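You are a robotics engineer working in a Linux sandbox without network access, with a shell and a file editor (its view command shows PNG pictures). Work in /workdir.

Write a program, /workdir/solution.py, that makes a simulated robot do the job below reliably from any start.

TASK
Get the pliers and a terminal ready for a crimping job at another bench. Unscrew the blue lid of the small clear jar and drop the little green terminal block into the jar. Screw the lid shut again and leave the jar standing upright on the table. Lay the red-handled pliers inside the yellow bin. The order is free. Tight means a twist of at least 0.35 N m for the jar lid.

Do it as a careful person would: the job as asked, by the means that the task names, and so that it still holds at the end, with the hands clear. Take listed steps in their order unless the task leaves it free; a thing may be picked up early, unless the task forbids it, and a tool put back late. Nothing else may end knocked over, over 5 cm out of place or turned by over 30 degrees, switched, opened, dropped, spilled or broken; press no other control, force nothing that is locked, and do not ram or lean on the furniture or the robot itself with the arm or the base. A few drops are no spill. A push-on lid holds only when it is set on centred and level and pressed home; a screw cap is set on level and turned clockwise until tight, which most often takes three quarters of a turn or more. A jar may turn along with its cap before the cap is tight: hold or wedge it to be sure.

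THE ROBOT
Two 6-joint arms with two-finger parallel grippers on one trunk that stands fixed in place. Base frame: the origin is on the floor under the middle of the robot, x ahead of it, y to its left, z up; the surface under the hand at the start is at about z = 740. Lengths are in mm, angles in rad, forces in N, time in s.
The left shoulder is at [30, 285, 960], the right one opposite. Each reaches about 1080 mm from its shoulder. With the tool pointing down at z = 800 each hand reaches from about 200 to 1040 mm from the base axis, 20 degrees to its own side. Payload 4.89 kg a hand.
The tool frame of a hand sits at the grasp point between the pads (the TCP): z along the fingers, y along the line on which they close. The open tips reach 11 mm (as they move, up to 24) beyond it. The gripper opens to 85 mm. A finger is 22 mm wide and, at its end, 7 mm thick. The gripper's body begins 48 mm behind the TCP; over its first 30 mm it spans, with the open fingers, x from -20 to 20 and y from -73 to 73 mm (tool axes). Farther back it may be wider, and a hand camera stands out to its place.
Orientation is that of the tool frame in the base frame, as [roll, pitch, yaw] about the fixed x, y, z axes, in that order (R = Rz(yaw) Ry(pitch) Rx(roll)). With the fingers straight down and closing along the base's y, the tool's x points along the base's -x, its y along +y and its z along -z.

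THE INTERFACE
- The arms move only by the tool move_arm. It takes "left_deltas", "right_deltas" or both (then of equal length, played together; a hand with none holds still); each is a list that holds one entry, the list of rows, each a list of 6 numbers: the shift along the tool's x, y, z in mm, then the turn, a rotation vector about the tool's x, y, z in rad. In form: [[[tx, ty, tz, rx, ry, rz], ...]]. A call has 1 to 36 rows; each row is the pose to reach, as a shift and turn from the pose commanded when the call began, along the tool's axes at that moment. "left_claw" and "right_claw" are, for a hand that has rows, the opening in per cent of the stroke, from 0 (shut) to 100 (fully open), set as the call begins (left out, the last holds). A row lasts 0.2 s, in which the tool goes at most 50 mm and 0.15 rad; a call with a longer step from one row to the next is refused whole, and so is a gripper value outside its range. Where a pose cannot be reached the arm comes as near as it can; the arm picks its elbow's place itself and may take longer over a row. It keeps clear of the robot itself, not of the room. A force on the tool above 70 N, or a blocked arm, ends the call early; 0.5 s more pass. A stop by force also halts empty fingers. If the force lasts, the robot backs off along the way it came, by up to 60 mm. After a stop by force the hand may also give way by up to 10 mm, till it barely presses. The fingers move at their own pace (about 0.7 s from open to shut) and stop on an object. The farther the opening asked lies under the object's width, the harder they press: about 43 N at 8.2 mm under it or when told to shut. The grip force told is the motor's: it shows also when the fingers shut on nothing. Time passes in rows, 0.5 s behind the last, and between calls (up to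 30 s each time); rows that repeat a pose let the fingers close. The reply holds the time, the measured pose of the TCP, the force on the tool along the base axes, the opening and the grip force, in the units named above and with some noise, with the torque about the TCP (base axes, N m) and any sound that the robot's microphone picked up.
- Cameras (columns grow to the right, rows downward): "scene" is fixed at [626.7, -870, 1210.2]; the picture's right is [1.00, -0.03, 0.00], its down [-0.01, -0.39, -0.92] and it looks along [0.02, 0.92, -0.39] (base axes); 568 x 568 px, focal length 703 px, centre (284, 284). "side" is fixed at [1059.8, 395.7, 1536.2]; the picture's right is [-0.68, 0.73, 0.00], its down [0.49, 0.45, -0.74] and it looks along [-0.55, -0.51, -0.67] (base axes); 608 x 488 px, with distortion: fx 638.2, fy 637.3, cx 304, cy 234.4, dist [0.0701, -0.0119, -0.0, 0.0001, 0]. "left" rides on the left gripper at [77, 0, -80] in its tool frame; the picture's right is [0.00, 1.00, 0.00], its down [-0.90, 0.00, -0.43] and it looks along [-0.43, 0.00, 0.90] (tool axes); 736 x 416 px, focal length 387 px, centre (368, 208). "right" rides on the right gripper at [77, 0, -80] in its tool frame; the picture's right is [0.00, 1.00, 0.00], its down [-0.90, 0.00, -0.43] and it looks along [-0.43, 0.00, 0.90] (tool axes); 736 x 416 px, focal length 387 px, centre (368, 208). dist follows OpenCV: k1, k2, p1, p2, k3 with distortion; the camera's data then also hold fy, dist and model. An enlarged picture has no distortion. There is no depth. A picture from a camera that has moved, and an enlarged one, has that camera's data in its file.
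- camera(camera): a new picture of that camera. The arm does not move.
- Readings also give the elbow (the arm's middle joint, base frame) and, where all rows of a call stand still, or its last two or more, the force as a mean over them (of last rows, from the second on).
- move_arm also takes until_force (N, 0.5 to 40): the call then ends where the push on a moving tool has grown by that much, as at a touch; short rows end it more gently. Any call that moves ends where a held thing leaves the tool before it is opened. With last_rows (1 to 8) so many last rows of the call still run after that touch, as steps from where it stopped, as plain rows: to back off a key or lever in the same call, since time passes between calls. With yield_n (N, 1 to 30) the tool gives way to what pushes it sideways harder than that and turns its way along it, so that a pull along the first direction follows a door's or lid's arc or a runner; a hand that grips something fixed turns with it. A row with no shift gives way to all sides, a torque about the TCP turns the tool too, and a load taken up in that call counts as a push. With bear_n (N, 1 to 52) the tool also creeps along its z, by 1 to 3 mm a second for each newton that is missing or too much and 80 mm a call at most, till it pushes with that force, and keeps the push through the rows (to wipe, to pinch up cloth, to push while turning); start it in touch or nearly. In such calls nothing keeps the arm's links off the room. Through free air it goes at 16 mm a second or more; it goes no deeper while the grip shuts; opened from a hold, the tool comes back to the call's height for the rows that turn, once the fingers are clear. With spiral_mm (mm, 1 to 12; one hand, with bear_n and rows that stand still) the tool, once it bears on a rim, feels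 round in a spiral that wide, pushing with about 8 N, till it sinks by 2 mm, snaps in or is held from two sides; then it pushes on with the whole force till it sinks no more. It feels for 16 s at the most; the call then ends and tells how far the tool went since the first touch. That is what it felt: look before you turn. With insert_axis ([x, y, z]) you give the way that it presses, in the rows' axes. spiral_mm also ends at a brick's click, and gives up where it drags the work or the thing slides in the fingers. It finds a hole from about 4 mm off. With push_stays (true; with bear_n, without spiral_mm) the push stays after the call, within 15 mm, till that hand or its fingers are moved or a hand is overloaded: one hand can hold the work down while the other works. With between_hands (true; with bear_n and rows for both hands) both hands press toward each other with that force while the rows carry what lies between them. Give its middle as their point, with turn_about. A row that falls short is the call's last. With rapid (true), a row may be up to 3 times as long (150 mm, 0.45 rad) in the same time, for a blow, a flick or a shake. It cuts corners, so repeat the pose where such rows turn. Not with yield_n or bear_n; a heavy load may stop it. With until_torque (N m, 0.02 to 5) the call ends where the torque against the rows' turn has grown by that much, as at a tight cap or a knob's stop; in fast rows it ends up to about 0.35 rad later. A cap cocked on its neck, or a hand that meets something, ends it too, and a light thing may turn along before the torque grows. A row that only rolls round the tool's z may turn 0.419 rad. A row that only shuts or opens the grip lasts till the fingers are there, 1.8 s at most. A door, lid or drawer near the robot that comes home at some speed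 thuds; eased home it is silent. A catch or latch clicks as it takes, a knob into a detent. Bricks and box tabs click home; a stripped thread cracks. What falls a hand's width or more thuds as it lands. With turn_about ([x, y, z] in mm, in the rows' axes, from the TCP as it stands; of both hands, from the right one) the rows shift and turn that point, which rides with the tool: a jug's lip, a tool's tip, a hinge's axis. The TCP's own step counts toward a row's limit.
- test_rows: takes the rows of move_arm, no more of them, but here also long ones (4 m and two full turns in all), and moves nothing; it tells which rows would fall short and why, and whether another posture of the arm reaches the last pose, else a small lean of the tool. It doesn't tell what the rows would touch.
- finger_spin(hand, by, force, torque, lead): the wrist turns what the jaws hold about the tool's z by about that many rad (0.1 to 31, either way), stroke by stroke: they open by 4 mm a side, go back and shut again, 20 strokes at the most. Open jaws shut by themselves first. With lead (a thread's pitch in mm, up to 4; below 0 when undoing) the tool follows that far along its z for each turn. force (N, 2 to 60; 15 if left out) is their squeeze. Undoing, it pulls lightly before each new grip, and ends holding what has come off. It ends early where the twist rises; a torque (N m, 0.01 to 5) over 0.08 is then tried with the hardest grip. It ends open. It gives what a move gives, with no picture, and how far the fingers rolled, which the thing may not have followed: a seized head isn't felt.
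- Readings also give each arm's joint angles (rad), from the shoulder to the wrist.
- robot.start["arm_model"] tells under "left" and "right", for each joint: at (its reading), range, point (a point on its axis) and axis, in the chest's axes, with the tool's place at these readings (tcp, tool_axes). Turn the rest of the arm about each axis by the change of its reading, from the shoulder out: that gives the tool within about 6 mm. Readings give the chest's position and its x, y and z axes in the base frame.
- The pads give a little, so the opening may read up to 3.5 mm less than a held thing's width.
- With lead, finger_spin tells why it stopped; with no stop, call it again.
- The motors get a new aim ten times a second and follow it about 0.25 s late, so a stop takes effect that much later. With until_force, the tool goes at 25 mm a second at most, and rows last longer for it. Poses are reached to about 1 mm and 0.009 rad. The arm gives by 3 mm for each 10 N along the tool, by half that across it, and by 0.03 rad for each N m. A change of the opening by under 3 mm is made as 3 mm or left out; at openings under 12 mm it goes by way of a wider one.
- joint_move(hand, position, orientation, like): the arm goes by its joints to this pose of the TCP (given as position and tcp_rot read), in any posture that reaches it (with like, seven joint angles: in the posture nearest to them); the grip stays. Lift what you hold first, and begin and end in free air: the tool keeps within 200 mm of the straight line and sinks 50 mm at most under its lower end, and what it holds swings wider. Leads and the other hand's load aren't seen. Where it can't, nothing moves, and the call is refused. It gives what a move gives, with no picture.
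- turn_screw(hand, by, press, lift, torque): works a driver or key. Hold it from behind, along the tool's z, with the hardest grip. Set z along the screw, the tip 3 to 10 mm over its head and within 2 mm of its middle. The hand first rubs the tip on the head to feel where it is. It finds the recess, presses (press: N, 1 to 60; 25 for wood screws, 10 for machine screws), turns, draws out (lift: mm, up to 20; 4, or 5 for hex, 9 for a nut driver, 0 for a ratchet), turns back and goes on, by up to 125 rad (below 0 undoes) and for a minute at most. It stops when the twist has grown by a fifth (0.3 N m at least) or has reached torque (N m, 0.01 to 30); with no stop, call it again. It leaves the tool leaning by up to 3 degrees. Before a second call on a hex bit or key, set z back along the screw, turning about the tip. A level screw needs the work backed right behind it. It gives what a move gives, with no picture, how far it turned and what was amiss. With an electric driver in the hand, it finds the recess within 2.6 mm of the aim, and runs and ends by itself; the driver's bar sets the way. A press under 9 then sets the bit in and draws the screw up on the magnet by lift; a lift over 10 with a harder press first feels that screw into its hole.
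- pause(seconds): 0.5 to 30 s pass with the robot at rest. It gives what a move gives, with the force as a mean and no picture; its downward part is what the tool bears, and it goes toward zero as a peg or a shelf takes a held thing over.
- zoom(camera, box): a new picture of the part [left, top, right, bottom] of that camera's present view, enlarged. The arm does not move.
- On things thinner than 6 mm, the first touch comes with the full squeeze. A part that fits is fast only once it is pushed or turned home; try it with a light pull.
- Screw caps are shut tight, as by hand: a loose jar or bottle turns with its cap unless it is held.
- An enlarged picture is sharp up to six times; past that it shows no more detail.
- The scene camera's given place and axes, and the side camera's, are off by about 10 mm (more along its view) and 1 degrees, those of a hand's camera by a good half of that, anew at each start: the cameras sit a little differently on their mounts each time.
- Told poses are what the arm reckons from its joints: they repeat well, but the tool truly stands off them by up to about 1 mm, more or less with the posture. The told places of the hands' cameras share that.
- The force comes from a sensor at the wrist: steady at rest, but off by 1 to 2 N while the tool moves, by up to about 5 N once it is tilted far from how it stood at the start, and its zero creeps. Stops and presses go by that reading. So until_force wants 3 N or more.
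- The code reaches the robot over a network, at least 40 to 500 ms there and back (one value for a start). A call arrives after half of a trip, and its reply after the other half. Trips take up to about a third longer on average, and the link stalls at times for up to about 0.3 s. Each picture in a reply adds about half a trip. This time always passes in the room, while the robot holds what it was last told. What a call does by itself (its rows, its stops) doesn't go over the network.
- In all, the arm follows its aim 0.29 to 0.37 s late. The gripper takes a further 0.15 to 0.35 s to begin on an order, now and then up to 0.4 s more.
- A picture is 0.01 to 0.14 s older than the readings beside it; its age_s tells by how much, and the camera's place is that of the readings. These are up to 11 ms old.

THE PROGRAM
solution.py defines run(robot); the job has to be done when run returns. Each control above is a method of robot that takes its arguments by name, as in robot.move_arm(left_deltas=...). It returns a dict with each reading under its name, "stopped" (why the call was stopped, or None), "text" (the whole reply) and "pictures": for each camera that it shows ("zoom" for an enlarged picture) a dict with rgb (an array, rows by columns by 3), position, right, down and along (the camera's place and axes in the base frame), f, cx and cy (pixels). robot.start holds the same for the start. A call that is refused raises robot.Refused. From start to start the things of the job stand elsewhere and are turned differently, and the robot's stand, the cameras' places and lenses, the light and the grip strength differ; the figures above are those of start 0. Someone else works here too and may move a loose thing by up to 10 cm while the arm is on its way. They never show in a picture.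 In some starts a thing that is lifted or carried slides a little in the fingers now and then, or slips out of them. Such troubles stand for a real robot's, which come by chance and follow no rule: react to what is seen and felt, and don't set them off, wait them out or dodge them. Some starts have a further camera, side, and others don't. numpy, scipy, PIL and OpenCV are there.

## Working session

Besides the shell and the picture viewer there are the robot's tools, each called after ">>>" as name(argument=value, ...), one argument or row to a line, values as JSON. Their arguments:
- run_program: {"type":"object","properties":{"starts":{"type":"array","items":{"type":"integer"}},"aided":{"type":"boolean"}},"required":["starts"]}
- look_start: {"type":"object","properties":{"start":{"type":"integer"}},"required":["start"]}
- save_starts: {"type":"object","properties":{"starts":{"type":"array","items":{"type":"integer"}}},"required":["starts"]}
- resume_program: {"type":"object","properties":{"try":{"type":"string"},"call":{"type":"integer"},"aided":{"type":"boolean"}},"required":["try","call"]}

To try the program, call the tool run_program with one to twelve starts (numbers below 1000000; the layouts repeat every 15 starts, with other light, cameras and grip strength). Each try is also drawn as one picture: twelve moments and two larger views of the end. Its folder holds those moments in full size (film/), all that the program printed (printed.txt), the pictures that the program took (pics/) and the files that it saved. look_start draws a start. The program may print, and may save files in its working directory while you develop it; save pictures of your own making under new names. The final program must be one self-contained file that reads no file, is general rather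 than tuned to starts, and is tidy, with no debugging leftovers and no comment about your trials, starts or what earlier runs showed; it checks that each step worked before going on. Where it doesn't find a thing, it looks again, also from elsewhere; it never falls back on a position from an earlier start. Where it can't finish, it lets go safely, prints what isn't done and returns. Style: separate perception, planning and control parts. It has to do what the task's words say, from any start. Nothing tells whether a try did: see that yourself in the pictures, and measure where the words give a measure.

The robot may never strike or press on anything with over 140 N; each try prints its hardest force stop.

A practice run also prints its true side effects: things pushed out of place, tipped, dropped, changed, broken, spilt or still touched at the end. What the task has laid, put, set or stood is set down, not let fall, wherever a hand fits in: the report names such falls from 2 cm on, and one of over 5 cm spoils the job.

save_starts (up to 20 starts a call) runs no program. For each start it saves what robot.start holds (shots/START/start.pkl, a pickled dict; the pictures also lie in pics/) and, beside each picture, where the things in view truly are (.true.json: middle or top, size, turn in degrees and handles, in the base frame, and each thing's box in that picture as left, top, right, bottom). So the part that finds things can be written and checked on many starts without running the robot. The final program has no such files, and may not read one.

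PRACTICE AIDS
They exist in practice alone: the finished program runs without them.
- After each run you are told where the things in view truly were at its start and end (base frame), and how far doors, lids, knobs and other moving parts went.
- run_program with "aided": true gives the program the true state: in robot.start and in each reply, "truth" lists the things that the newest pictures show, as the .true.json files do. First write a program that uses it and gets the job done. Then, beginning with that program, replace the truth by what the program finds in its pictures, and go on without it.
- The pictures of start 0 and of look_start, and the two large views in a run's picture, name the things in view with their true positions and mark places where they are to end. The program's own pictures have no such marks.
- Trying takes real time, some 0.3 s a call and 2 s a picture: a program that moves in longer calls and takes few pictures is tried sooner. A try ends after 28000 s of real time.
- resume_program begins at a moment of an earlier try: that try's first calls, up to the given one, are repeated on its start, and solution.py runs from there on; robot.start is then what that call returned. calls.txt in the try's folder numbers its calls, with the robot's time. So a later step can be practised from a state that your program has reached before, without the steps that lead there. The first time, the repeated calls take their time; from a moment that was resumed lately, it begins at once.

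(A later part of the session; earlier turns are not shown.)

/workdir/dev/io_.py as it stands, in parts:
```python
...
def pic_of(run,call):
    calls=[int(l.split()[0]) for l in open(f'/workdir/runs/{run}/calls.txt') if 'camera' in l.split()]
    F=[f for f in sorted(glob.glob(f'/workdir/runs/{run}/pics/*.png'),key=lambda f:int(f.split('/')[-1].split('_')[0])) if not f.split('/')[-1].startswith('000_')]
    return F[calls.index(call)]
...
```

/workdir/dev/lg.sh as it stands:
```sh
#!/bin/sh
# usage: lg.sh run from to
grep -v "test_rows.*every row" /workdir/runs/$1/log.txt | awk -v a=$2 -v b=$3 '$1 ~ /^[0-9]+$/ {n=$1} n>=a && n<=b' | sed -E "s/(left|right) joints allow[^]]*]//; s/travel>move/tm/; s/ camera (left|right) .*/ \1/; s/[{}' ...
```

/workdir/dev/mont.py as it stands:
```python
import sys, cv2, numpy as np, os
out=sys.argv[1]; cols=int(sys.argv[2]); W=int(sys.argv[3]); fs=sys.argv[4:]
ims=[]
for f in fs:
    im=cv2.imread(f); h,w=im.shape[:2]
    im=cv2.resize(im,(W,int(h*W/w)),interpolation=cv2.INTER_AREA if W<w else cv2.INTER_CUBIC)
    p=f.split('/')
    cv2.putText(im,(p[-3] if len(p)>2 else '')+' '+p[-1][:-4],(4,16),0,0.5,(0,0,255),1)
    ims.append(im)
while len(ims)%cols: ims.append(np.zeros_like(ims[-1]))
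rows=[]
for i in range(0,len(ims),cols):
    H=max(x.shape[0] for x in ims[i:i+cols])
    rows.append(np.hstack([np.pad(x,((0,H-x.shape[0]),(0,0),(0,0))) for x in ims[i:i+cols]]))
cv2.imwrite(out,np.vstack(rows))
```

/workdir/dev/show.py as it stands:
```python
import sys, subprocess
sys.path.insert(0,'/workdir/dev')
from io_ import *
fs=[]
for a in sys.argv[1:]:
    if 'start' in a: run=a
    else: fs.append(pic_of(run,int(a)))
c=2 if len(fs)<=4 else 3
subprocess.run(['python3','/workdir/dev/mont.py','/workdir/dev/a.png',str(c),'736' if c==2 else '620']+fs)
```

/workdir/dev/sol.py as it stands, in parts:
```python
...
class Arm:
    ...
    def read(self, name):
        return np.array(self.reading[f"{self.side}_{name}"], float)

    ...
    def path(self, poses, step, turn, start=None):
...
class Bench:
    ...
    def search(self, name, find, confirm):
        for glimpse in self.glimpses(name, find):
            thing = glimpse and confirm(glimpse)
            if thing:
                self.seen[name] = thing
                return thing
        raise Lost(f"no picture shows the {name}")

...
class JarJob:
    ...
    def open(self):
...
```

View /workdir/dev/a.png

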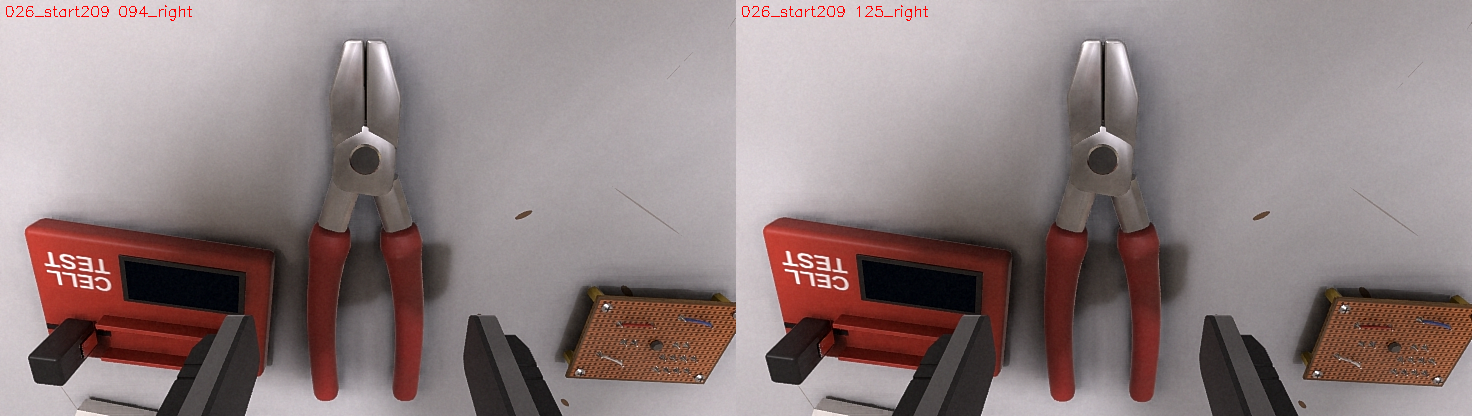

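>>> run_program(
  starts=[219,221,222,223,224,225,226,227,228,229,230,231],
  aided=true,
)

```text
start 219: the program ran to its end; ended at 466 s after 297 calls; force stops 0; side effects: none; picture: runs/027_start219/film.png
truly, at the start (base frame, mm): parts jar middle [700.0, 50.0, 775.0], turned -90.0 degrees; terminal block middle [896.0, -20.0, 745.0], turned 106.0 degrees; pliers middle [894.0, -113.0, 748.0], turned -3.0 degrees; parts bin middle [650.0, 274.0, 802.0], turned 68.0 degrees; claw boom middle [886.0, 288.0, 826.0], turned to -0.0 degrees (shut -25.0, open 50.0); claw finger middle [875.0, 196.0, 828.0], turned to 17.5 degrees (shut 0.0, open 35.0); claw turntable middle [891.0, 335.0, 815.0], turned to -0.0 degrees (shut -75.0, open 75.0); claw wrist middle [889.0, 235.0, 815.0], turned to 0.0 degrees (shut -75.0, open 75.0); jar lid middle [700.0, 50.0, 807.0], turned -90.0 degrees; claw thumb middle [915.0, 196.0, 828.0], turned to 17.5 degrees (shut 0.0, open 35.0); servo claw rig middle [895.0, 335.0, 765.0], turned -90.0 degrees; servo lead rig plug middle [916.0, 387.0, 762.0], turned -90.0 degrees; stripboard middle [775.0, -195.0, 748.0], turned -84.0 degrees
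truly, at the end (base frame, mm): parts jar middle [700.0, 50.0, 775.0], turned -92.0 degrees; terminal block middle [699.0, 50.0, 749.0], turned 147.0 degrees; pliers middle [663.0, 277.0, 752.0], turned 158.0 degrees; parts bin middle [650.0, 274.0, 802.0], turned 68.0 degrees
truly, parts that move: claw boom turns from -25 (shut) to 50 (open) degrees: -0 at the start, -0 to -0 on the way, -0 at the end; claw finger turns from 0 (shut) to 35 (open) degrees: 17.5 at the start, 17.5 to 17.5 on the way, 17.5 at the end; claw turntable turns from -75 (shut) to 75 (open) degrees: -0 at the start, -0 to -0 on the way, -0 at the end; claw wrist turns from -75 (shut) to 75 (open) degrees: 0 at the start, 0 to 0 on the way, 0 at the end; claw thumb turns from 0 (shut) to 35 (open) degrees: 17.5 at the start, 17.5 to 17.5 on the way, 17.5 at the end; claw knob turns from -150 (shut) to 150 (open) degrees: 0 at the start, 0 to 0 on the way, 0 at the end; tilt knob turns from -150 (shut) to 150 (open) degrees: -50 at the start, -50 to -50 on the way, -50 at the end
Done: the pliers lie in the bin.
Done: the terminal block is in the jar.
Done: the lid is screwed tight.
Done: the jar stands upright.

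start 221: the program ran to its end; ended at 470 s after 261 calls; force stops 0; side effects: none; picture: runs/027_start221/film.png
truly, at the start (base frame, mm): parts jar middle [650.0, -50.0, 775.0], turned -90.0 degrees; terminal block middle [701.0, -148.0, 745.0], turned -87.0 degrees; pliers middle [807.0, -316.0, 748.0], turned -94.0 degrees; parts bin middle [569.0, 300.0, 802.0], turned -134.0 degrees; claw boom middle [836.0, 188.0, 826.0], turned to -0.0 degrees (shut -25.0, open 50.0); jar lid middle [650.0, -50.0, 807.0], turned -90.0 degrees; claw turntable middle [841.0, 235.0, 815.0], turned to -0.0 degrees (shut -75.0, open 75.0); claw finger middle [825.0, 96.0, 828.0], turned to 17.5 degrees (shut 0.0, open 35.0); claw wrist middle [839.0, 135.0, 815.0], turned to 0.0 degrees (shut -75.0, open 75.0); claw thumb middle [865.0, 96.0, 828.0], turned to 17.5 degrees (shut 0.0, open 35.0); servo claw rig middle [845.0, 235.0, 765.0], turned -90.0 degrees; servo lead rig plug middle [866.0, 287.0, 762.0], turned -90.0 degrees; stripboard middle [725.0, -295.0, 748.0], turned -84.0 degrees
truly, at the end (base frame, mm): parts jar middle [649.0, -50.0, 775.0], turned -91.0 degrees; terminal block middle [647.0, -49.0, 749.0], turned -37.0 degrees; pliers middle [558.0, 300.0, 752.0], turned -45.0 degrees; parts bin middle [569.0, 300.0, 802.0], turned -134.0 degrees
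truly, parts that move: claw boom turns from -25 (shut) to 50 (open) degrees: -0 at the start, -0 to -0 on the way, -0 at the end; claw turntable turns from -75 (shut) to 75 (open) degrees: -0 at the start, -0 to -0 on the way, -0 at the end; claw finger turns from 0 (shut) to 35 (open) degrees: 17.5 at the start, 17.5 to 17.5 on the way, 17.5 at the end; claw wrist turns from -75 (shut) to 75 (open) degrees: 0 at the start, 0 to 0 on the way, 0 at the end; claw thumb turns from 0 (shut) to 35 (open) degrees: 17.5 at the start, 17.5 to 17.5 on the way, 17.5 at the end; pan knob turns from -150 (shut) to 150 (open) degrees: 0 at the start, 0 to 0 on the way, 0 at the end; claw knob turns from -150 (shut) to 150 (open) degrees: 0 at the start, 0 to 0 on the way, 0 at the end; tilt knob turns from -150 (shut) to 150 (open) degrees: -50 at the start, -50 to -50 on the way, -50 at the end
Trouble: the pliers slipped out of the fingers.
Done: the pliers lie in the bin.
Done: the terminal block is in the jar.
Done: the lid is screwed tight.
Done: the jar stands upright.

start 222: the program ran to its end; ended at 394 s after 230 calls; force stops 0; side effects: none; picture: runs/027_start222/film.png
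truly, at the start (base frame, mm): parts jar middle [650.0, -50.0, 775.0], turned -90.0 degrees; terminal block middle [828.0, -172.0, 745.0], turned 123.0 degrees; pliers middle [642.0, -222.0, 748.0], turned 91.0 degrees; parts bin middle [572.0, 322.0, 802.0], turned 55.0 degrees; jar lid middle [650.0, -50.0, 807.0], turned -90.0 degrees; claw boom middle [836.0, 188.0, 826.0], turned to -0.0 degrees (shut -25.0, open 50.0); claw finger middle [825.0, 96.0, 828.0], turned to 17.5 degrees (shut 0.0, open 35.0); claw wrist middle [839.0, 135.0, 815.0], turned to 0.0 degrees (shut -75.0, open 75.0); claw turntable middle [841.0, 235.0, 815.0], turned to -0.0 degrees (shut -75.0, open 75.0); stripboard middle [725.0, -295.0, 748.0], turned -84.0 degrees; claw thumb middle [865.0, 96.0, 828.0], turned to 17.5 degrees (shut 0.0, open 35.0)
truly, at the end (base frame, mm): parts jar middle [652.0, -50.0, 775.0], turned -92.0 degrees; terminal block middle [653.0, -50.0, 749.0], turned 148.0 degrees; pliers middle [585.0, 321.0, 752.0], turned 144.0 degrees; parts bin middle [572.0, 322.0, 802.0], turned 55.0 degrees
truly, parts that move: claw boom turns from -25 (shut) to 50 (open) degrees: -0 at the start, -0 to -0 on the way, -0 at the end; claw finger turns from 0 (shut) to 35 (open) degrees: 17.5 at the start, 17.5 to 17.5 on the way, 17.5 at the end; claw wrist turns from -75 (shut) to 75 (open) degrees: 0 at the start, 0 to 0 on the way, 0 at the end; claw turntable turns from -75 (shut) to 75 (open) degrees: -0 at the start, -0 to -0 on the way, -0 at the end; claw thumb turns from 0 (shut) to 35 (open) degrees: 17.5 at the start, 17.5 to 17.5 on the way, 17.5 at the end; pan knob turns from -150 (shut) to 150 (open) degrees: 0 at the start, 0 to 0 on the way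, 0 at the end
Done: the pliers lie in the bin.
Done: the terminal block is in the jar.
Done: the lid is screwed tight.
Done: the jar stands upright.

start 223: the program ran to its end; ended at 413 s after 234 calls; force stops 0; side effects: none; picture: runs/027_start223/film.png
truly, at the start (base frame, mm): parts jar middle [700.0, 50.0, 775.0], turned -90.0 degrees; terminal block middle [876.0, -135.0, 745.0], turned -54.0 degrees; pliers middle [674.0, -210.0, 748.0], turned 116.0 degrees; parts bin middle [619.0, 275.0, 802.0], turned -45.0 degrees; jar lid middle [700.0, 50.0, 807.0], turned -90.0 degrees; stripboard middle [775.0, -195.0, 748.0], turned -84.0 degrees; claw finger middle [875.0, 196.0, 828.0], turned to 17.5 degrees (shut 0.0, open 35.0); claw boom middle [886.0, 288.0, 826.0], turned to -0.0 degrees (shut -25.0, open 50.0); claw wrist middle [889.0, 235.0, 815.0], turned to 0.0 degrees (shut -75.0, open 75.0); claw turntable middle [891.0, 335.0, 815.0], turned to -0.0 degrees (shut -75.0, open 75.0); claw thumb middle [915.0, 196.0, 828.0], turned to 17.5 degrees (shut 0.0, open 35.0); cell tester middle [795.0, -425.0, 755.0], turned -90.0 degrees
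truly, at the end (base frame, mm): parts jar middle [701.0, 50.0, 775.0], turned -92.0 degrees; terminal block middle [701.0, 49.0, 749.0], turned -33.0 degrees; pliers middle [619.0, 263.0, 752.0], turned 45.0 degrees; parts bin middle [619.0, 275.0, 802.0], turned -45.0 degrees
truly, parts that move: claw finger turns from 0 (shut) to 35 (open) degrees: 17.5 at the start, 17.5 to 17.5 on the way, 17.5 at the end; claw boom turns from -25 (shut) to 50 (open) degrees: -0 at the start, -0 to -0 on the way, -0 at the end; claw wrist turns from -75 (shut) to 75 (open) degrees: 0 at the start, 0 to 0 on the way, 0 at the end; claw turntable turns from -75 (shut) to 75 (open) degrees: -0 at the start, -0 to -0 on the way, -0 at the end; claw thumb turns from 0 (shut) to 35 (open) degrees: 17.5 at the start, 17.5 to 17.5 on the way, 17.5 at the end; tester slider slides from 0 (shut) to 10 (open) mm: -0 at the start, -0 to -0 on the way, -0 at the end
Done: the pliers lie in the bin.
Done: the terminal block is in the jar.
Done: the lid is screwed tight.
Done: the jar stands upright.

start 224: the program ran to its end; ended at 505 s after 268 calls; force stops 0; side effects: none; picture: runs/027_start224/film.png
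truly, at the start (base frame, mm): parts jar middle [600.0, 50.0, 775.0], turned -90.0 degrees; terminal block middle [771.0, -15.0, 745.0], turned 179.0 degrees; pliers middle [653.0, -329.0, 748.0], turned -170.0 degrees; parts bin middle [471.0, 516.0, 802.0], turned 122.0 degrees; jar lid middle [600.0, 50.0, 807.0], turned -90.0 degrees; stripboard middle [675.0, -195.0, 748.0], turned -84.0 degrees; claw boom middle [786.0, 288.0, 826.0], turned to -0.0 degrees (shut -25.0, open 50.0); claw turntable middle [791.0, 335.0, 815.0], turned to -0.0 degrees (shut -75.0, open 75.0); claw finger middle [775.0, 196.0, 828.0], turned to 17.5 degrees (shut 0.0, open 35.0); claw wrist middle [789.0, 235.0, 815.0], turned to 0.0 degrees (shut -75.0, open 75.0)
truly, at the end (base frame, mm): parts jar middle [601.0, 50.0, 775.0], turned -92.0 degrees; terminal block middle [600.0, 49.0, 749.0], turned 152.0 degrees; pliers middle [475.0, 527.0, 752.0], turned -147.0 degrees; parts bin middle [471.0, 516.0, 802.0], turned 122.0 degrees; tester slider middle [712.0, -458.0, 764.0], slid to -0.0 (shut 0.0, open 10.0); pan knob middle [674.0, 719.0, 769.0], turned to 0.0 degrees (shut -150.0, open 150.0); roll knob middle [694.0, 694.0, 769.0], turned to -0.0 degrees (shut -150.0, open 150.0)
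truly, parts that move: claw boom turns from -25 (shut) to 50 (open) degrees: -0 at the start, -0 to -0 on the way, -0 at the end; claw turntable turns from -75 (shut) to 75 (open) degrees: -0 at the start, -0 to -0 on the way, -0 at the end; claw finger turns from 0 (shut) to 35 (open) degrees: 17.5 at the start, 17.5 to 17.5 on the way, 17.5 at the end; claw wrist turns from -75 (shut) to 75 (open) degrees: 0 at the start, 0 to 0 on the way, 0 at the end; pan knob turns from -150 (shut) to 150 (open) degrees: 0 at the start, 0 to 0 on the way, 0 at the end; claw thumb turns from 0 (shut) to 35 (open) degrees: 17.5 at the start, 17.5 to 17.5 on the way, 17.5 at the end; tester slider slides from 0 (shut) to 10 (open) mm: -0 at the start, -0 to -0 on the way, -0 at the end; claw knob turns from -150 (shut) to 150 (open) degrees: 0 at the start, 0 to 0 on the way, 0 at the end
Done: the pliers lie in the bin.
Done: the terminal block is in the jar.
Done: the lid is screwed tight.
Done: the jar stands upright.

start 225: the program ran to its end; ended at 458 s after 228 calls; force stops 0; side effects: none; picture: runs/027_start225/film.png
truly, at the start (base frame, mm): parts jar middle [650.0, 0.0, 775.0], turned -90.0 degrees; terminal block middle [755.0, -163.0, 745.0], turned 156.0 degrees; pliers middle [807.0, -266.0, 748.0], turned -94.0 degrees; parts bin middle [607.0, 185.0, 802.0], turned 95.0 degrees; jar lid middle [650.0, 0.0, 807.0], turned -90.0 degrees; claw finger middle [825.0, 146.0, 828.0], turned to 17.5 degrees (shut 0.0, open 35.0); claw boom middle [836.0, 238.0, 826.0], turned to -0.0 degrees (shut -25.0, open 50.0); claw wrist middle [839.0, 185.0, 815.0], turned to 0.0 degrees (shut -75.0, open 75.0); claw turntable middle [841.0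, 285.0, 815.0], turned to -0.0 degrees (shut -75.0, open 75.0); claw thumb middle [865.0, 146.0, 828.0], turned to 17.5 degrees (shut 0.0, open 35.0)
truly, at the end (base frame, mm): parts jar middle [650.0, 0.0, 775.0], turned -92.0 degrees; terminal block middle [649.0, 1.0, 749.0], turned 147.0 degrees; pliers middle [615.0, 195.0, 752.0], turned -175.0 degrees; parts bin middle [607.0, 185.0, 802.0], turned 95.0 degrees
truly, parts that move: claw finger turns from 0 (shut) to 35 (open) degrees: 17.5 at the start, 17.5 to 17.5 on the way, 17.5 at the end; claw boom turns from -25 (shut) to 50 (open) degrees: -0 at the start, -0 to -0 on the way, -0 at the end; claw wrist turns from -75 (shut) to 75 (open) degrees: 0 at the start, 0 to 0 on the way, 0 at the end; claw turntable turns from -75 (shut) to 75 (open) degrees: -0 at the start, -0 to -0 on the way, -0 at the end; claw thumb turns from 0 (shut) to 35 (open) degrees: 17.5 at the start, 17.5 to 17.5 on the way, 17.5 at the end; tester slider slides from 0 (shut) to 10 (open) mm: -0 at the start, -0 to -0 on the way, -0 at the end; heater switch turns from -12 (shut) to 12 (open) degrees: -12 at the start, -12 to -12 on the way, -12 at the end
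Done: the pliers lie in the bin.
Done: the terminal block is in the jar.
Done: the lid is screwed tight.
Done: the jar stands upright.

start 226: the program ran to its end; ended at 541 s after 293 calls; force stops 0; side effects: none; picture: runs/027_start226/film.png
truly, at the start (base frame, mm): parts jar middle [650.0, 0.0, 775.0], turned -90.0 degrees; terminal block middle [717.0, -20.0, 745.0], turned 107.0 degrees; pliers middle [803.0, -170.0, 748.0], turned -88.0 degrees; parts bin middle [634.0, 219.0, 802.0], turned 22.0 degrees; jar lid middle [650.0, 0.0, 807.0], turned -90.0 degrees; stripboard middle [725.0, -245.0, 748.0], turned -84.0 degrees; claw turntable middle [841.0, 285.0, 815.0], turned to -0.0 degrees (shut -75.0, open 75.0); claw boom middle [836.0, 238.0, 826.0], turned to -0.0 degrees (shut -25.0, open 50.0); claw wrist middle [839.0, 185.0, 815.0], turned to 0.0 degrees (shut -75.0, open 75.0); claw finger middle [825.0, 146.0, 828.0], turned to 17.5 degrees (shut 0.0, open 35.0)
truly, at the end (base frame, mm): parts jar middle [651.0, 0.0, 775.0], turned -92.0 degrees; terminal block middle [650.0, 0.0, 749.0], turned 147.0 degrees; pliers middle [624.0, 225.0, 752.0], turned -69.0 degrees; parts bin middle [634.0, 219.0, 802.0], turned 22.0 degrees
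truly, parts that move: claw turntable turns from -75 (shut) to 75 (open) degrees: -0 at the start, -0 to -0 on the way, -0 at the end; claw boom turns from -25 (shut) to 50 (open) degrees: -0 at the start, -0 to -0 on the way, -0 at the end; claw wrist turns from -75 (shut) to 75 (open) degrees: 0 at the start, 0 to 0 on the way, 0 at the end; claw finger turns from 0 (shut) to 35 (open) degrees: 17.5 at the start, 17.5 to 17.5 on the way, 17.5 at the end; claw thumb turns from 0 (shut) to 35 (open) degrees: 17.5 at the start, 17.5 to 17.5 on the way, 17.5 at the end
Trouble: the grip missed the pliers.
Trouble: the grip missed the pliers.
Trouble: the lid slipped out of the fingers.
Done: the pliers lie in the bin.
Done: the terminal block is in the jar.
Done: the lid is screwed tight.
Done: the jar stands upright.

start 227: the program ran to its end; ended at 460 s after 229 calls; force stops 0; side effects: none; picture: runs/027_start227/film.png
truly, at the start (base frame, mm): parts jar middle [650.0, 0.0, 775.0], turned -90.0 degrees; terminal block middle [776.0, -152.0, 745.0], turned -15.0 degrees; pliers middle [763.0, -333.0, 748.0], turned 172.0 degrees; parts bin middle [580.0, 191.0, 802.0], turned -174.0 degrees; jar lid middle [650.0, 0.0, 807.0], turned -90.0 degrees; claw finger middle [825.0, 146.0, 828.0], turned to 17.5 degrees (shut 0.0, open 35.0); claw boom middle [836.0, 238.0, 826.0], turned to -0.0 degrees (shut -25.0, open 50.0); claw wrist middle [839.0, 185.0, 815.0], turned to 0.0 degrees (shut -75.0, open 75.0); claw turntable middle [841.0, 285.0, 815.0], turned to -0.0 degrees (shut -75.0, open 75.0); claw thumb middle [865.0, 146.0, 828.0], turned to 17.5 degrees (shut 0.0, open 35.0)
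truly, at the end (base frame, mm): parts jar middle [649.0, -1.0, 775.0], turned -91.0 degrees; terminal block middle [647.0, 0.0, 749.0], turned 146.0 degrees; pliers middle [588.0, 182.0, 752.0], turned 96.0 degrees; parts bin middle [580.0, 191.0, 802.0], turned -174.0 degrees
truly, parts that move: claw finger turns from 0 (shut) to 35 (open) degrees: 17.5 at the start, 17.5 to 17.5 on the way, 17.5 at the end; claw boom turns from -25 (shut) to 50 (open) degrees: -0 at the start, -0 to -0 on the way, -0 at the end; claw wrist turns from -75 (shut) to 75 (open) degrees: 0 at the start, 0 to 0 on the way, 0 at the end; claw turntable turns from -75 (shut) to 75 (open) degrees: -0 at the start, -0 to -0 on the way, -0 at the end; claw thumb turns from 0 (shut) to 35 (open) degrees: 17.5 at the start, 17.5 to 17.5 on the way, 17.5 at the end; tester slider slides from 0 (shut) to 10 (open) mm: -0 at the start, -0 to -0 on the way, -0 at the end; heater switch turns from -12 (shut) to 12 (open) degrees: -12 at the start, -12 to -12 on the way, -12 at the end
Done: the pliers lie in the bin.
Done: the terminal block is in the jar.
Done: the lid is screwed tight.
Done: the jar stands upright.

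start 228: the program ran to its end; ended at 430 s after 239 calls; force stops 0; side effects: none; picture: runs/027_start228/film.png
truly, at the start (base frame, mm): parts jar middle [600.0, 50.0, 775.0], turned -90.0 degrees; terminal block middle [695.0, 3.0, 745.0], turned 52.0 degrees; pliers middle [775.0, -197.0, 748.0], turned -89.0 degrees; parts bin middle [505.0, 264.0, 802.0], turned -58.0 degrees; claw boom middle [786.0, 288.0, 826.0], turned to -0.0 degrees (shut -25.0, open 50.0); claw finger middle [775.0, 196.0, 828.0], turned to 17.5 degrees (shut 0.0, open 35.0); jar lid middle [600.0, 50.0, 807.0], turned -90.0 degrees; claw turntable middle [791.0, 335.0, 815.0], turned to -0.0 degrees (shut -75.0, open 75.0); claw wrist middle [789.0, 235.0, 815.0], turned to 0.0 degrees (shut -75.0, open 75.0); claw thumb middle [815.0, 196.0, 828.0], turned to 17.5 degrees (shut 0.0, open 35.0); stripboard middle [675.0, -195.0, 748.0], turned -84.0 degrees; servo claw rig middle [795.0, 335.0, 765.0], turned -90.0 degrees; servo lead rig plug middle [816.0, 387.0, 762.0], turned -90.0 degrees
truly, at the end (base frame, mm): parts jar middle [599.0, 50.0, 775.0], turned -92.0 degrees; terminal block middle [599.0, 50.0, 749.0], turned -28.0 degrees; pliers middle [500.0, 252.0, 752.0], turned 32.0 degrees; parts bin middle [505.0, 264.0, 802.0], turned -58.0 degrees; tester slider middle [711.0, -457.0, 764.0], slid to -0.0 (shut 0.0, open 10.0)
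truly, parts that move: claw boom turns from -25 (shut) to 50 (open) degrees: -0 at the start, -0 to -0 on the way, -0 at the end; claw finger turns from 0 (shut) to 35 (open) degrees: 17.5 at the start, 17.5 to 17.5 on the way, 17.5 at the end; claw turntable turns from -75 (shut) to 75 (open) degrees: -0 at the start, -0 to -0 on the way, -0 at the end; claw wrist turns from -75 (shut) to 75 (open) degrees: 0 at the start, 0 to 0 on the way, 0 at the end; claw thumb turns from 0 (shut) to 35 (open) degrees: 17.5 at the start, 17.5 to 17.5 on the way, 17.5 at the end; roll knob turns from -150 (shut) to 150 (open) degrees: -0 at the start, -0 to -0 on the way, -0 at the end; tester slider slides from 0 (shut) to 10 (open) mm: -0 at the start, -0 to -0 on the way, -0 at the end
Done: the pliers lie in the bin.
Done: the terminal block is in the jar.
Done: the lid is screwed tight.
Done: the jar stands upright.

start 229: the program ran to its end; ended at 419 s after 237 calls; force stops 0; side effects: none; picture: runs/027_start229/film.png
truly, at the start (base frame, mm): parts jar middle [650.0, 50.0, 775.0], turned -90.0 degrees; terminal block middle [802.0, -74.0, 745.0], turned -72.0 degrees; pliers middle [701.0, -296.0, 748.0], turned 169.0 degrees; parts bin middle [617.0, 271.0, 802.0], turned -59.0 degrees; jar lid middle [650.0, 50.0, 807.0], turned -90.0 degrees; claw boom middle [836.0, 288.0, 826.0], turned to -0.0 degrees (shut -25.0, open 50.0); claw finger middle [825.0, 196.0, 828.0], turned to 17.5 degrees (shut 0.0, open 35.0)
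truly, at the end (base frame, mm): parts jar middle [651.0, 50.0, 775.0], turned -93.0 degrees; terminal block middle [650.0, 51.0, 749.0], turned -27.0 degrees; pliers middle [621.0, 282.0, 752.0], turned -147.0 degrees; parts bin middle [617.0, 271.0, 802.0], turned -59.0 degrees
truly, parts that move: claw boom turns from -25 (shut) to 50 (open) degrees: -0 at the start, -0 to -0 on the way, -0 at the end; claw finger turns from 0 (shut) to 35 (open) degrees: 17.5 at the start, 17.5 to 17.5 on the way, 17.5 at the end; claw thumb turns from 0 (shut) to 35 (open) degrees: 17.5 at the start, 17.5 to 17.5 on the way, 17.5 at the end; claw wrist turns from -75 (shut) to 75 (open) degrees: 0 at the start, 0 to 0 on the way, 0 at the end; claw turntable turns from -75 (shut) to 75 (open) degrees: -0 at the start, -0 to -0 on the way, -0 at the end; tester slider slides from 0 (shut) to 10 (open) mm: -0 at the start, -0 to -0 on the way, -0 at the end; heater switch turns from -12 (shut) to 12 (open) degrees: -12 at the start, -12 to -12 on the way, -12 at the end
Done: the pliers lie in the bin.
Done: the terminal block is in the jar.
Done: the lid is screwed tight.
Done: the jar stands upright.

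start 230: the program ran to its end; ended at 451 s after 232 calls; force stops 0; side effects: none; picture: runs/027_start230/film.png
truly, at the start (base frame, mm): parts jar middle [650.0, 50.0, 775.0], turned -90.0 degrees; terminal block middle [715.0, -95.0, 745.0], turned -172.0 degrees; pliers middle [807.0, -215.0, 748.0], turned -94.0 degrees; parts bin middle [515.0, 339.0, 802.0], turned -108.0 degrees; jar lid middle [650.0, 50.0, 807.0], turned -90.0 degrees; stripboard middle [725.0, -195.0, 748.0], turned -84.0 degrees
truly, at the end (base frame, mm): parts jar middle [651.0, 49.0, 775.0], turned -92.0 degrees; terminal block middle [650.0, 48.0, 749.0], turned -31.0 degrees; pliers middle [511.0, 333.0, 752.0], turned -18.0 degrees; parts bin middle [515.0, 339.0, 802.0], turned -108.0 degrees
truly, parts that move: claw finger turns from 0 (shut) to 35 (open) degrees: 17.5 at the start, 17.5 to 17.5 on the way, 17.5 at the end; claw thumb turns from 0 (shut) to 35 (open) degrees: 17.5 at the start, 17.5 to 17.5 on the way, 17.5 at the end; claw wrist turns from -75 (shut) to 75 (open) degrees: 0 at the start, 0 to 0 on the way, 0 at the end; claw boom turns from -25 (shut) to 50 (open) degrees: -0 at the start, -0 to -0 on the way, -0 at the end; claw turntable turns from -75 (shut) to 75 (open) degrees: -0 at the start, -0 to -0 on the way, -0 at the end; tester slider slides from 0 (shut) to 10 (open) mm: -0 at the start, -0 to -0 on the way, -0 at the end
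Done: the pliers lie in the bin.
Done: the terminal block is in the jar.
Done: the lid is screwed tight.
Done: the jar stands upright.

start 231: the program ran to its end; ended at 443 s after 234 calls; force stops 0; side effects: none; picture: runs/027_start231/film.png
truly, at the start (base frame, mm): parts jar middle [700.0, 0.0, 775.0], turned -90.0 degrees; terminal block middle [856.0, -88.0, 745.0], turned -62.0 degrees; pliers middle [865.0, -168.0, 748.0], turned -176.0 degrees; parts bin middle [667.0, 190.0, 802.0], turned -74.0 degrees
truly, at the end (base frame, mm): parts jar middle [699.0, -1.0, 775.0], turned -91.0 degrees; terminal block middle [697.0, -1.0, 749.0], turned -36.0 degrees; pliers middle [674.0, 199.0, 752.0], turned -163.0 degrees; parts bin middle [667.0, 190.0, 802.0], turned -74.0 degrees
truly, parts that move: claw finger turns from 0 (shut) to 35 (open) degrees: 17.5 at the start, 17.5 to 17.5 on the way, 17.5 at the end; claw thumb turns from 0 (shut) to 35 (open) degrees: 17.5 at the start, 17.5 to 17.5 on the way, 17.5 at the end; claw wrist turns from -75 (shut) to 75 (open) degrees: 0 at the start, 0 to 0 on the way, 0 at the end; claw boom turns from -25 (shut) to 50 (open) degrees: -0 at the start, -0 to -0 on the way, -0 at the end; claw turntable turns from -75 (shut) to 75 (open) degrees: -0 at the start, -0 to -0 on the way, -0 at the end
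Done: the pliers lie in the bin.
Done: the terminal block is in the jar.
Done: the lid is screwed tight.
Done: the jar stands upright.
```

```bash
cd /workdir; python3 dev/rep.py 027 | cut -c1-190 | grep -A4 -E "221|226"; dev/lg.sh 027_start226 66 112 150 | grep -E "find_pl|\* pl|lower|Trouble|pick>grip" | head -24; n=$(grep -B3 -m1 "lid slipped" runs/027_start226/log.txt | grep -oE "^[0-9]+" | tail -1); dev/lg.sh 027_start226 $((n-4)) $((n+22)) 150 | grep -E "lid|Trouble|lower" | head -20
```

```text
027_start221 twist ['0.55'] spirals 0 Fmax 4.3 
   81 step>pick>rise the pliers slipped out of the fingers. 2.6s [813, -320, 763]->[812, -320, 930] pliers [832, -360, 757] -84.0 19
027_start222 twist ['0.5'] spirals 0 Fmax 4.4 
027_start223 twist ['0.57'] spirals 0 Fmax 4.0 
027_start224 twist ['0.58'] spirals 0 Fmax 4.2 
--
027_start226 twist ['0.58'] spirals 0 Fmax 4.3 
   82 step>pick>grip the grip missed the pliers.
   115 step>pick>grip the grip missed the pliers.
   217 open>set_down>lower the lid slipped out of the fingers. 104.0s [724, -17, 764]->[524, 9, 798] jar lid [536, 17, 746] -65.0 0
027_start227 twist ['0.56'] spirals 0 Fmax 4.6 
75 pick>hover>lower right force: 6 t=102.4 [811.9,-175.5,817.1] h=-87.8 l=0.2 F=[0.0,-0.5,0.2] T=[0.08,-0.02,0.0] gap=63.2 
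 = find_pliers ([ 811.46,-170.2 , 738.98]),yaw=(-1.53),spread=(0.30))
79 step>pick>lower right force: 4.0 t=111.1 [812.0,-174.6,757.1] h=-87.8 l=0.2 F=[0.2,-0.2,1.0] T=[0.03,-0.01,0.01] gap=63.2 stopped in row 15 (right 
 * pliers [794.0,-229.0,748.0] -31.0 1
81 step>pick>grip right right_claw: 0.0 t=114.7 [811.9,-174.7,763.3] h=-87.8 l=0.2 F=[-0.8,-0.6,4.3] T=[0.05,0.02,-0.07] gap=14.1 
 * pliers [774.0,-210.0,748.0] -63.0 1
82 step>pick>grip right right_claw: 74.47 t=117.2 [811.8,-174.7,763.2] h=-87.8 l=0.2 F=[0.0,-0.6,-0.3] T=[0.08,-0.01,0.0] gap=63.2 
 >>> Trouble: the grip missed the pliers.
 = find_pliers ([ 789.57,-204.73, 738.98]),yaw=(-1.26),spread=(18.11))
108 pick>hover>lower right force: 6 t=155.6 [791.1,-208.2,816.4] h=-72.3 l=0.1 F=[-0.2,-0.6,0.3] T=[0.09,-0.04,0.01] gap=81.3 
 = find_pliers ([ 788.58,-202.78, 738.98]),yaw=(-1.26),spread=(18.82))
112 step>pick>lower right force: 4.0 t=164.1 [790.5,-206.4,756.8] h=-72.3 l=0.3 F=[-0.2,-0.6,1.4] T=[0.03,0.05,0.03] gap=81.7 stopped in row 12 (right
 * jar lid [650.0,0.0,810.0] -81.0 0
 * jar lid [650.0,0.0,828.0] -81.0 0
 * jar lid [640.0,-1.0,828.0] -81.0 0
 * jar lid [525.0,9.0,836.0] -78.0 0
217 open>set_down>lower left force: 4.0 t=383.2 [524.7,9.7,798.3] h=137.6 l=0.3 F=[-0.7,-0.3,0.1] T=[0.03,-0.09,0.01] gap=38.4 stopped in row 7 (left 
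 * jar lid [536.0,17.0,746.0] -65.0 0
 >>> Trouble: the lid slipped out of the fingers.
229 pick>hover>lower left force: 6 t=402.9 [519.2,-108.3,820.1] h=89.8 l=0.3 F=[-1.5,0.9,1.3] T=[-0.15,-0.22,0.0] gap=28.3 
233 fill>pick>lower left force: 4.0 t=409.2 [519.8,-109.3,763.8] h=90.3 l=0.2 F=[-1.0,1.0,1.5] T=[-0.16,-0.11,0.0] gap=28.3 stopped in row 13 (left ha
238 step>fill>lower left force: 4.0 t=420.3 [650.0,0.7,805.2] h=147.9 l=0.2 F=[-0.7,0.3,1.5] T=[-0.06,-0.11,0.02] gap=8.0 
```

```bash
cd /workdir; dev/lg.sh 027_start226 112 140 150 | grep -E "find_pl|\* pl|lower|Trouble|pick>grip|hover>look" | head -24;  dev/lg.sh 027_start221 81 125 150 | grep -E "find_pl|\* pl|lower|Trouble|pick>grip|hover>look" | head -14; c=$(grep "hover>look" runs/027_start226/log.txt | sed -n 2p | cut -d' ' -f1); d=$(grep "hover>look" runs/027_start221/log.txt | sed -n 2p | cut -d' ' -f1); python3 dev/show.py 027_start226 $c 027_start221 $d
```

```text
112 step>pick>lower right force: 4.0 t=164.1 [790.5,-206.4,756.8] h=-72.3 l=0.3 F=[-0.2,-0.6,1.4] T=[0.03,0.05,0.03] gap=81.7 stopped in row 12 (right
114 step>pick>grip right right_claw: 0.0 t=167.4 [789.8,-206.4,767.4] h=-72.6 l=0.1 F=[0.6,-0.5,-0.2] T=[0.07,0.03,0.0] gap=49.6 stopped in row 2 (rig
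 * pliers [783.0,-209.0,748.0] -71.0 1
115 step>pick>grip right right_claw: 96.26 t=169.4 [789.6,-206.4,767.3] h=-72.6 l=0.1 F=[0.2,-0.7,-0.3] T=[0.1,0.02,0.0] gap=81.7 
 >>> Trouble: the grip missed the pliers.
 = find_pliers ([ 791.43,-207.68, 738.98]),yaw=(-1.23),spread=(0.13))
136 pick>hover>lower right force: 6 t=210.8 [793.2,-211.3,816.6] h=-70.5 l=0.2 F=[0.6,-0.3,0.1] T=[0.05,0.07,0.02] gap=56.5 
137 pick>hover>look right
 = find_pliers ([ 790.86,-206.09, 738.98]),yaw=(-1.23),spread=(0.27))
140 step>pick>lower right force: 4.0 t=219.4 [792.1,-209.5,758.9] h=-70.5 l=0.2 F=[0.0,-0.4,1.1] T=[0.02,0.07,0.01] gap=56.5 stopped in row 14 (right 
 * pliers [832.0,-360.0,757.0] -84.0 19
 >>> Trouble: the pliers slipped out of the fingers.
 * pliers [826.0,-363.0,748.0] -77.0 1
 = find_pliers ([ 833.26,-364.27, 738.98]),yaw=(-1.35),spread=(0.16))
104 pick>hover>lower right force: 6 t=152.2 [834.0,-368.7,816.1] h=-77.4 l=0.1 F=[-0.2,-0.1,0.5] T=[0.04,-0.02,0.01] gap=63.3 
105 pick>hover>look right
 = find_pliers ([ 832.22,-360.54, 738.98]),yaw=(-1.34),spread=(0.35))
108 step>pick>lower right force: 4.0 t=160.2 [833.7,-364.0,758.0] h=-77.4 l=0.1 F=[-0.1,-0.4,0.9] T=[0.07,-0.03,0.02] gap=63.3 stopped in row 13 (righ
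110 step>pick>grip right right_claw: 0.0 t=163.8 [833.9,-363.9,763.0] h=-77.4 l=0.1 F=[0.1,0.2,-0.3] T=[0.0,-0.01,0.0] gap=49.6 
 * pliers [825.0,-363.0,916.0] -77.0 1
 * pliers [559.0,303.0,913.0] -45.0 1
 * pliers [558.0,301.0,916.0] -45.0 1
116 step>set_down>lower right force: 4.0 t=182.3 [565.8,303.5,766.8] h=-44.7 l=0.0 F=[-0.4,-0.2,-1.5] T=[0.03,-0.1,0.0] gap=49.6 stopped in row 26 (ri
 * pliers [558.0,300.0,752.0] -45.0 1
```

View /workdir/dev/a.png

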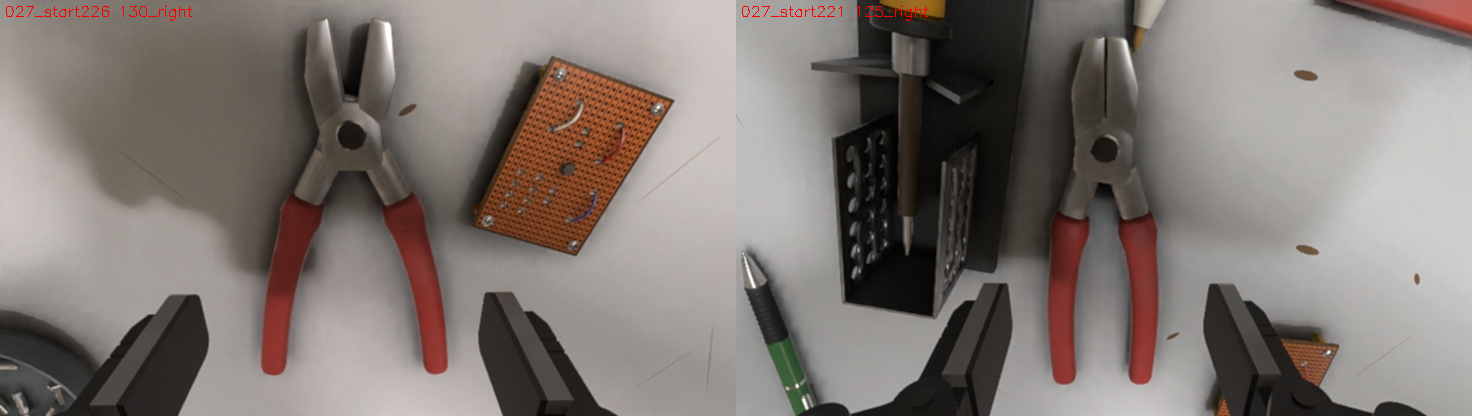

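```bash
cd /workdir; for r in 012 016 017 019 022 025 026 027; do python3 dev/rep.py $r 2>/dev/null | grep -E "(pliers|lid) slipped" | sed "s/^/$r /; s/slipped out of the fingers//"; done | cut -c1-170; grep -l "slipped" runs/018*/printed.txt | while read f; do echo $f $(grep slipped $f | sort | uniq -c); done
```

```text
012    95 carry>travel>command the pliers . 4.1s [815, -220, 763]->[733, -70, 930] 
012    80 pick>rise>command the pliers . 2.0s [697, -303, 762]->[696, -303, 895] 
012    91 set_down>lower>command the pliers . 9.9s [899, -104, 762]->[570, -64, 884] 
016    86 line_up>carry>travel the pliers . 4.4s [523, -297, 763]->[482, -161, 931] 
016    114 step>pick>rise the pliers . 2.3s [488, -303, 763]->[488, -303, 926] 
017    98 step>open>grip the lid .
017    106 step>open>grip the lid .
017    102 step>open>grip the lid .
017    101 step>open>grip the lid .
017    98 step>open>grip the lid .
017    100 step>open>grip the lid .
022    81 step>pick>rise the pliers . 2.2s [862, -175, 763]->[862, -176, 895] pliers [859, -169, 748] -180.0 1
026    83 step>pick>rise the pliers . 1.7s [812, -224, 762]->[812, -224, 860] pliers [804, -222, 748] -92.0 1
026    116 step>pick>rise the pliers . 1.8s [811, -231, 762]->[811, -231, 866] pliers [801, -228, 748] -92.0 1
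027    81 step>pick>rise the pliers . 2.6s [813, -320, 763]->[812, -320, 930] pliers [832, -360, 757] -84.0 19
027    217 open>set_down>lower the lid . 104.0s [724, -17, 764]->[524, 9, 798] jar lid [536, 17, 746] -65.0 0
runs/018_start108/printed.txt 1 Trouble: the terminal block slipped out of the fingers.
runs/018_start110/printed.txt 2 Trouble: the terminal block slipped out of the fingers.
runs/018_start112/printed.txt 1 Trouble: the pliers slipped out of the fingers.
runs/018_start113/printed.txt 1 Trouble: the terminal block slipped out of the fingers.
```

```bash
cd /workdir; cat dev/fault_lid.py; for d in runs/017_*; do echo $d $(grep -A3 FAULT $d/log.txt | grep -E "FAULT|\* jar lid" | head -2 | tr '\n' ' ') $(grep -c "NOT DONE" $d/log.txt); done | cut -c1-200
```

```text
import numpy as np, pickle, glob
def which(robot):
    for f in glob.glob('/workdir/shots/10*/start.pkl'):
        d=pickle.load(open(f,'rb'))
        if np.array_equal(d['pictures']['right']['rgb'][:20],robot.start['pictures']['right']['rgb'][:20]): return int(f.split('/')[-2])
def install(sol,robot,pr):
    s=which(robot); off={1002:6,1003:13,1004:20,1005:27,1006:34,1007:44}[s]; pr('FAULT lid drop at',off)
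    def skip(self): self.done=True
    sol.PliersJob.step=skip
    init=sol.JarJob.__init__
    sol.JarJob.stage=lambda self:setattr(self,'staged',True)
    def fill(self): self.to_fill=False
    sol.JarJob.fill=fill
    sd=sol.Bench.set_down; state={}
    def set_down(self,pose):
        arm,kind=self.load[:2]
        if kind.name=='lid' and not state:
            state[1]=1
            arm.move(np.r_[self.jar[0]-off,self.jar[1],self.table+112,arm.aim[3:]],step=10)
            arm.grip(80); arm.squeezing=arm.slipped=True
            self.check_load()
        sd(self,pose)
    sol.Bench.set_down=set_down
runs/017_start1002 >>> FAULT lid drop at 6 1
runs/017_start1003 >>> FAULT lid drop at 13 1
runs/017_start1004 >>> FAULT lid drop at 20 3
runs/017_start1005 >>> FAULT lid drop at 27 3
runs/017_start1006 >>> FAULT lid drop at 34 3
runs/017_start1007 >>> FAULT lid drop at 44 3
```

```bash
cd /workdir; for s in 2 3 4 5 6 7; do echo 100$s $(cut -c1-60 runs/017_start100$s/printed.txt | sort | uniq -c | sed 's/Trouble: //' | tr '\n' ';'); done | cut -c1-330; python3 - <<'E'
import subprocess,re
fs=[]
import sys; sys.path.insert(0,'/workdir/dev')
from io_ import *
for s in range(1002,1008):
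    L=open(f'/workdir/runs/017_start{s}/log.txt').read().split('FAULT')[1]
    c=int(re.search(r'(\d+) review>look_at>look',L).group(1)); fs.append(pic_of(f'017_start{s}',c))
subprocess.run(['python3','/workdir/dev/mont.py','/workdir/dev/a.png','3','480']+fs)
E
```

```text
1002 1 Done: the jar stands upright.; 1 Done: the lid is screwed tight.; 1 Done: the pliers lie in the bin.; 1 FAULT lid drop at 6; 1 NOT DONE: the terminal block is in the jar.; 1 the lid slipped out of the fingers.;
1003 1 Done: the jar stands upright.; 1 Done: the lid is screwed tight.; 1 Done: the pliers lie in the bin.; 1 FAULT lid drop at 13; 1 NOT DONE: the terminal block is in the jar.; 1 the lid does not sit down on the jar.; 1 the lid slipped out of the fingers.;
1004 1 Done: the pliers lie in the bin.; 1 FAULT lid drop at 20; 1 NOT DONE: the jar stands upright.; 1 NOT DONE: the lid is screwed tight.; 1 NOT DONE: the terminal block is in the jar.; 12 the lid does not sit down on the jar.; 2 the lid has slid too far in the fingers.; 1 the lid slipped out of the fingers.;
1005 1 Done: the pliers lie in the bin.; 1 FAULT lid drop at 27; 1 NOT DONE: the jar stands upright.; 1 NOT DONE: the lid is screwed tight.; 1 NOT DONE: the terminal block is in the jar.; 2 the fingers met something on their way down to the ; 12 the last look does not show the lid.; 1 the lid slipped out of the fingers.;
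1006 1 Done: the pliers lie in the bin.; 1 FAULT lid drop at 34; 1 NOT DONE: the jar stands upright.; 1 NOT DONE: the lid is screwed tight.; 1 NOT DONE: the terminal block is in the jar.; 13 the lid does not sit down on the jar.; 1 the lid has slid too far in the fingers.; 1 the lid slipped out of the fingers.;
1007 1 Done: the pliers lie in the bin.; 1 FAULT lid drop at 44; 1 NOT DONE: the jar stands upright.; 1 NOT DONE: the lid is screwed tight.; 1 NOT DONE: the terminal block is in the jar.; 14 the lid does not sit down on the jar.; 1 the lid slipped out of the fingers.;
```

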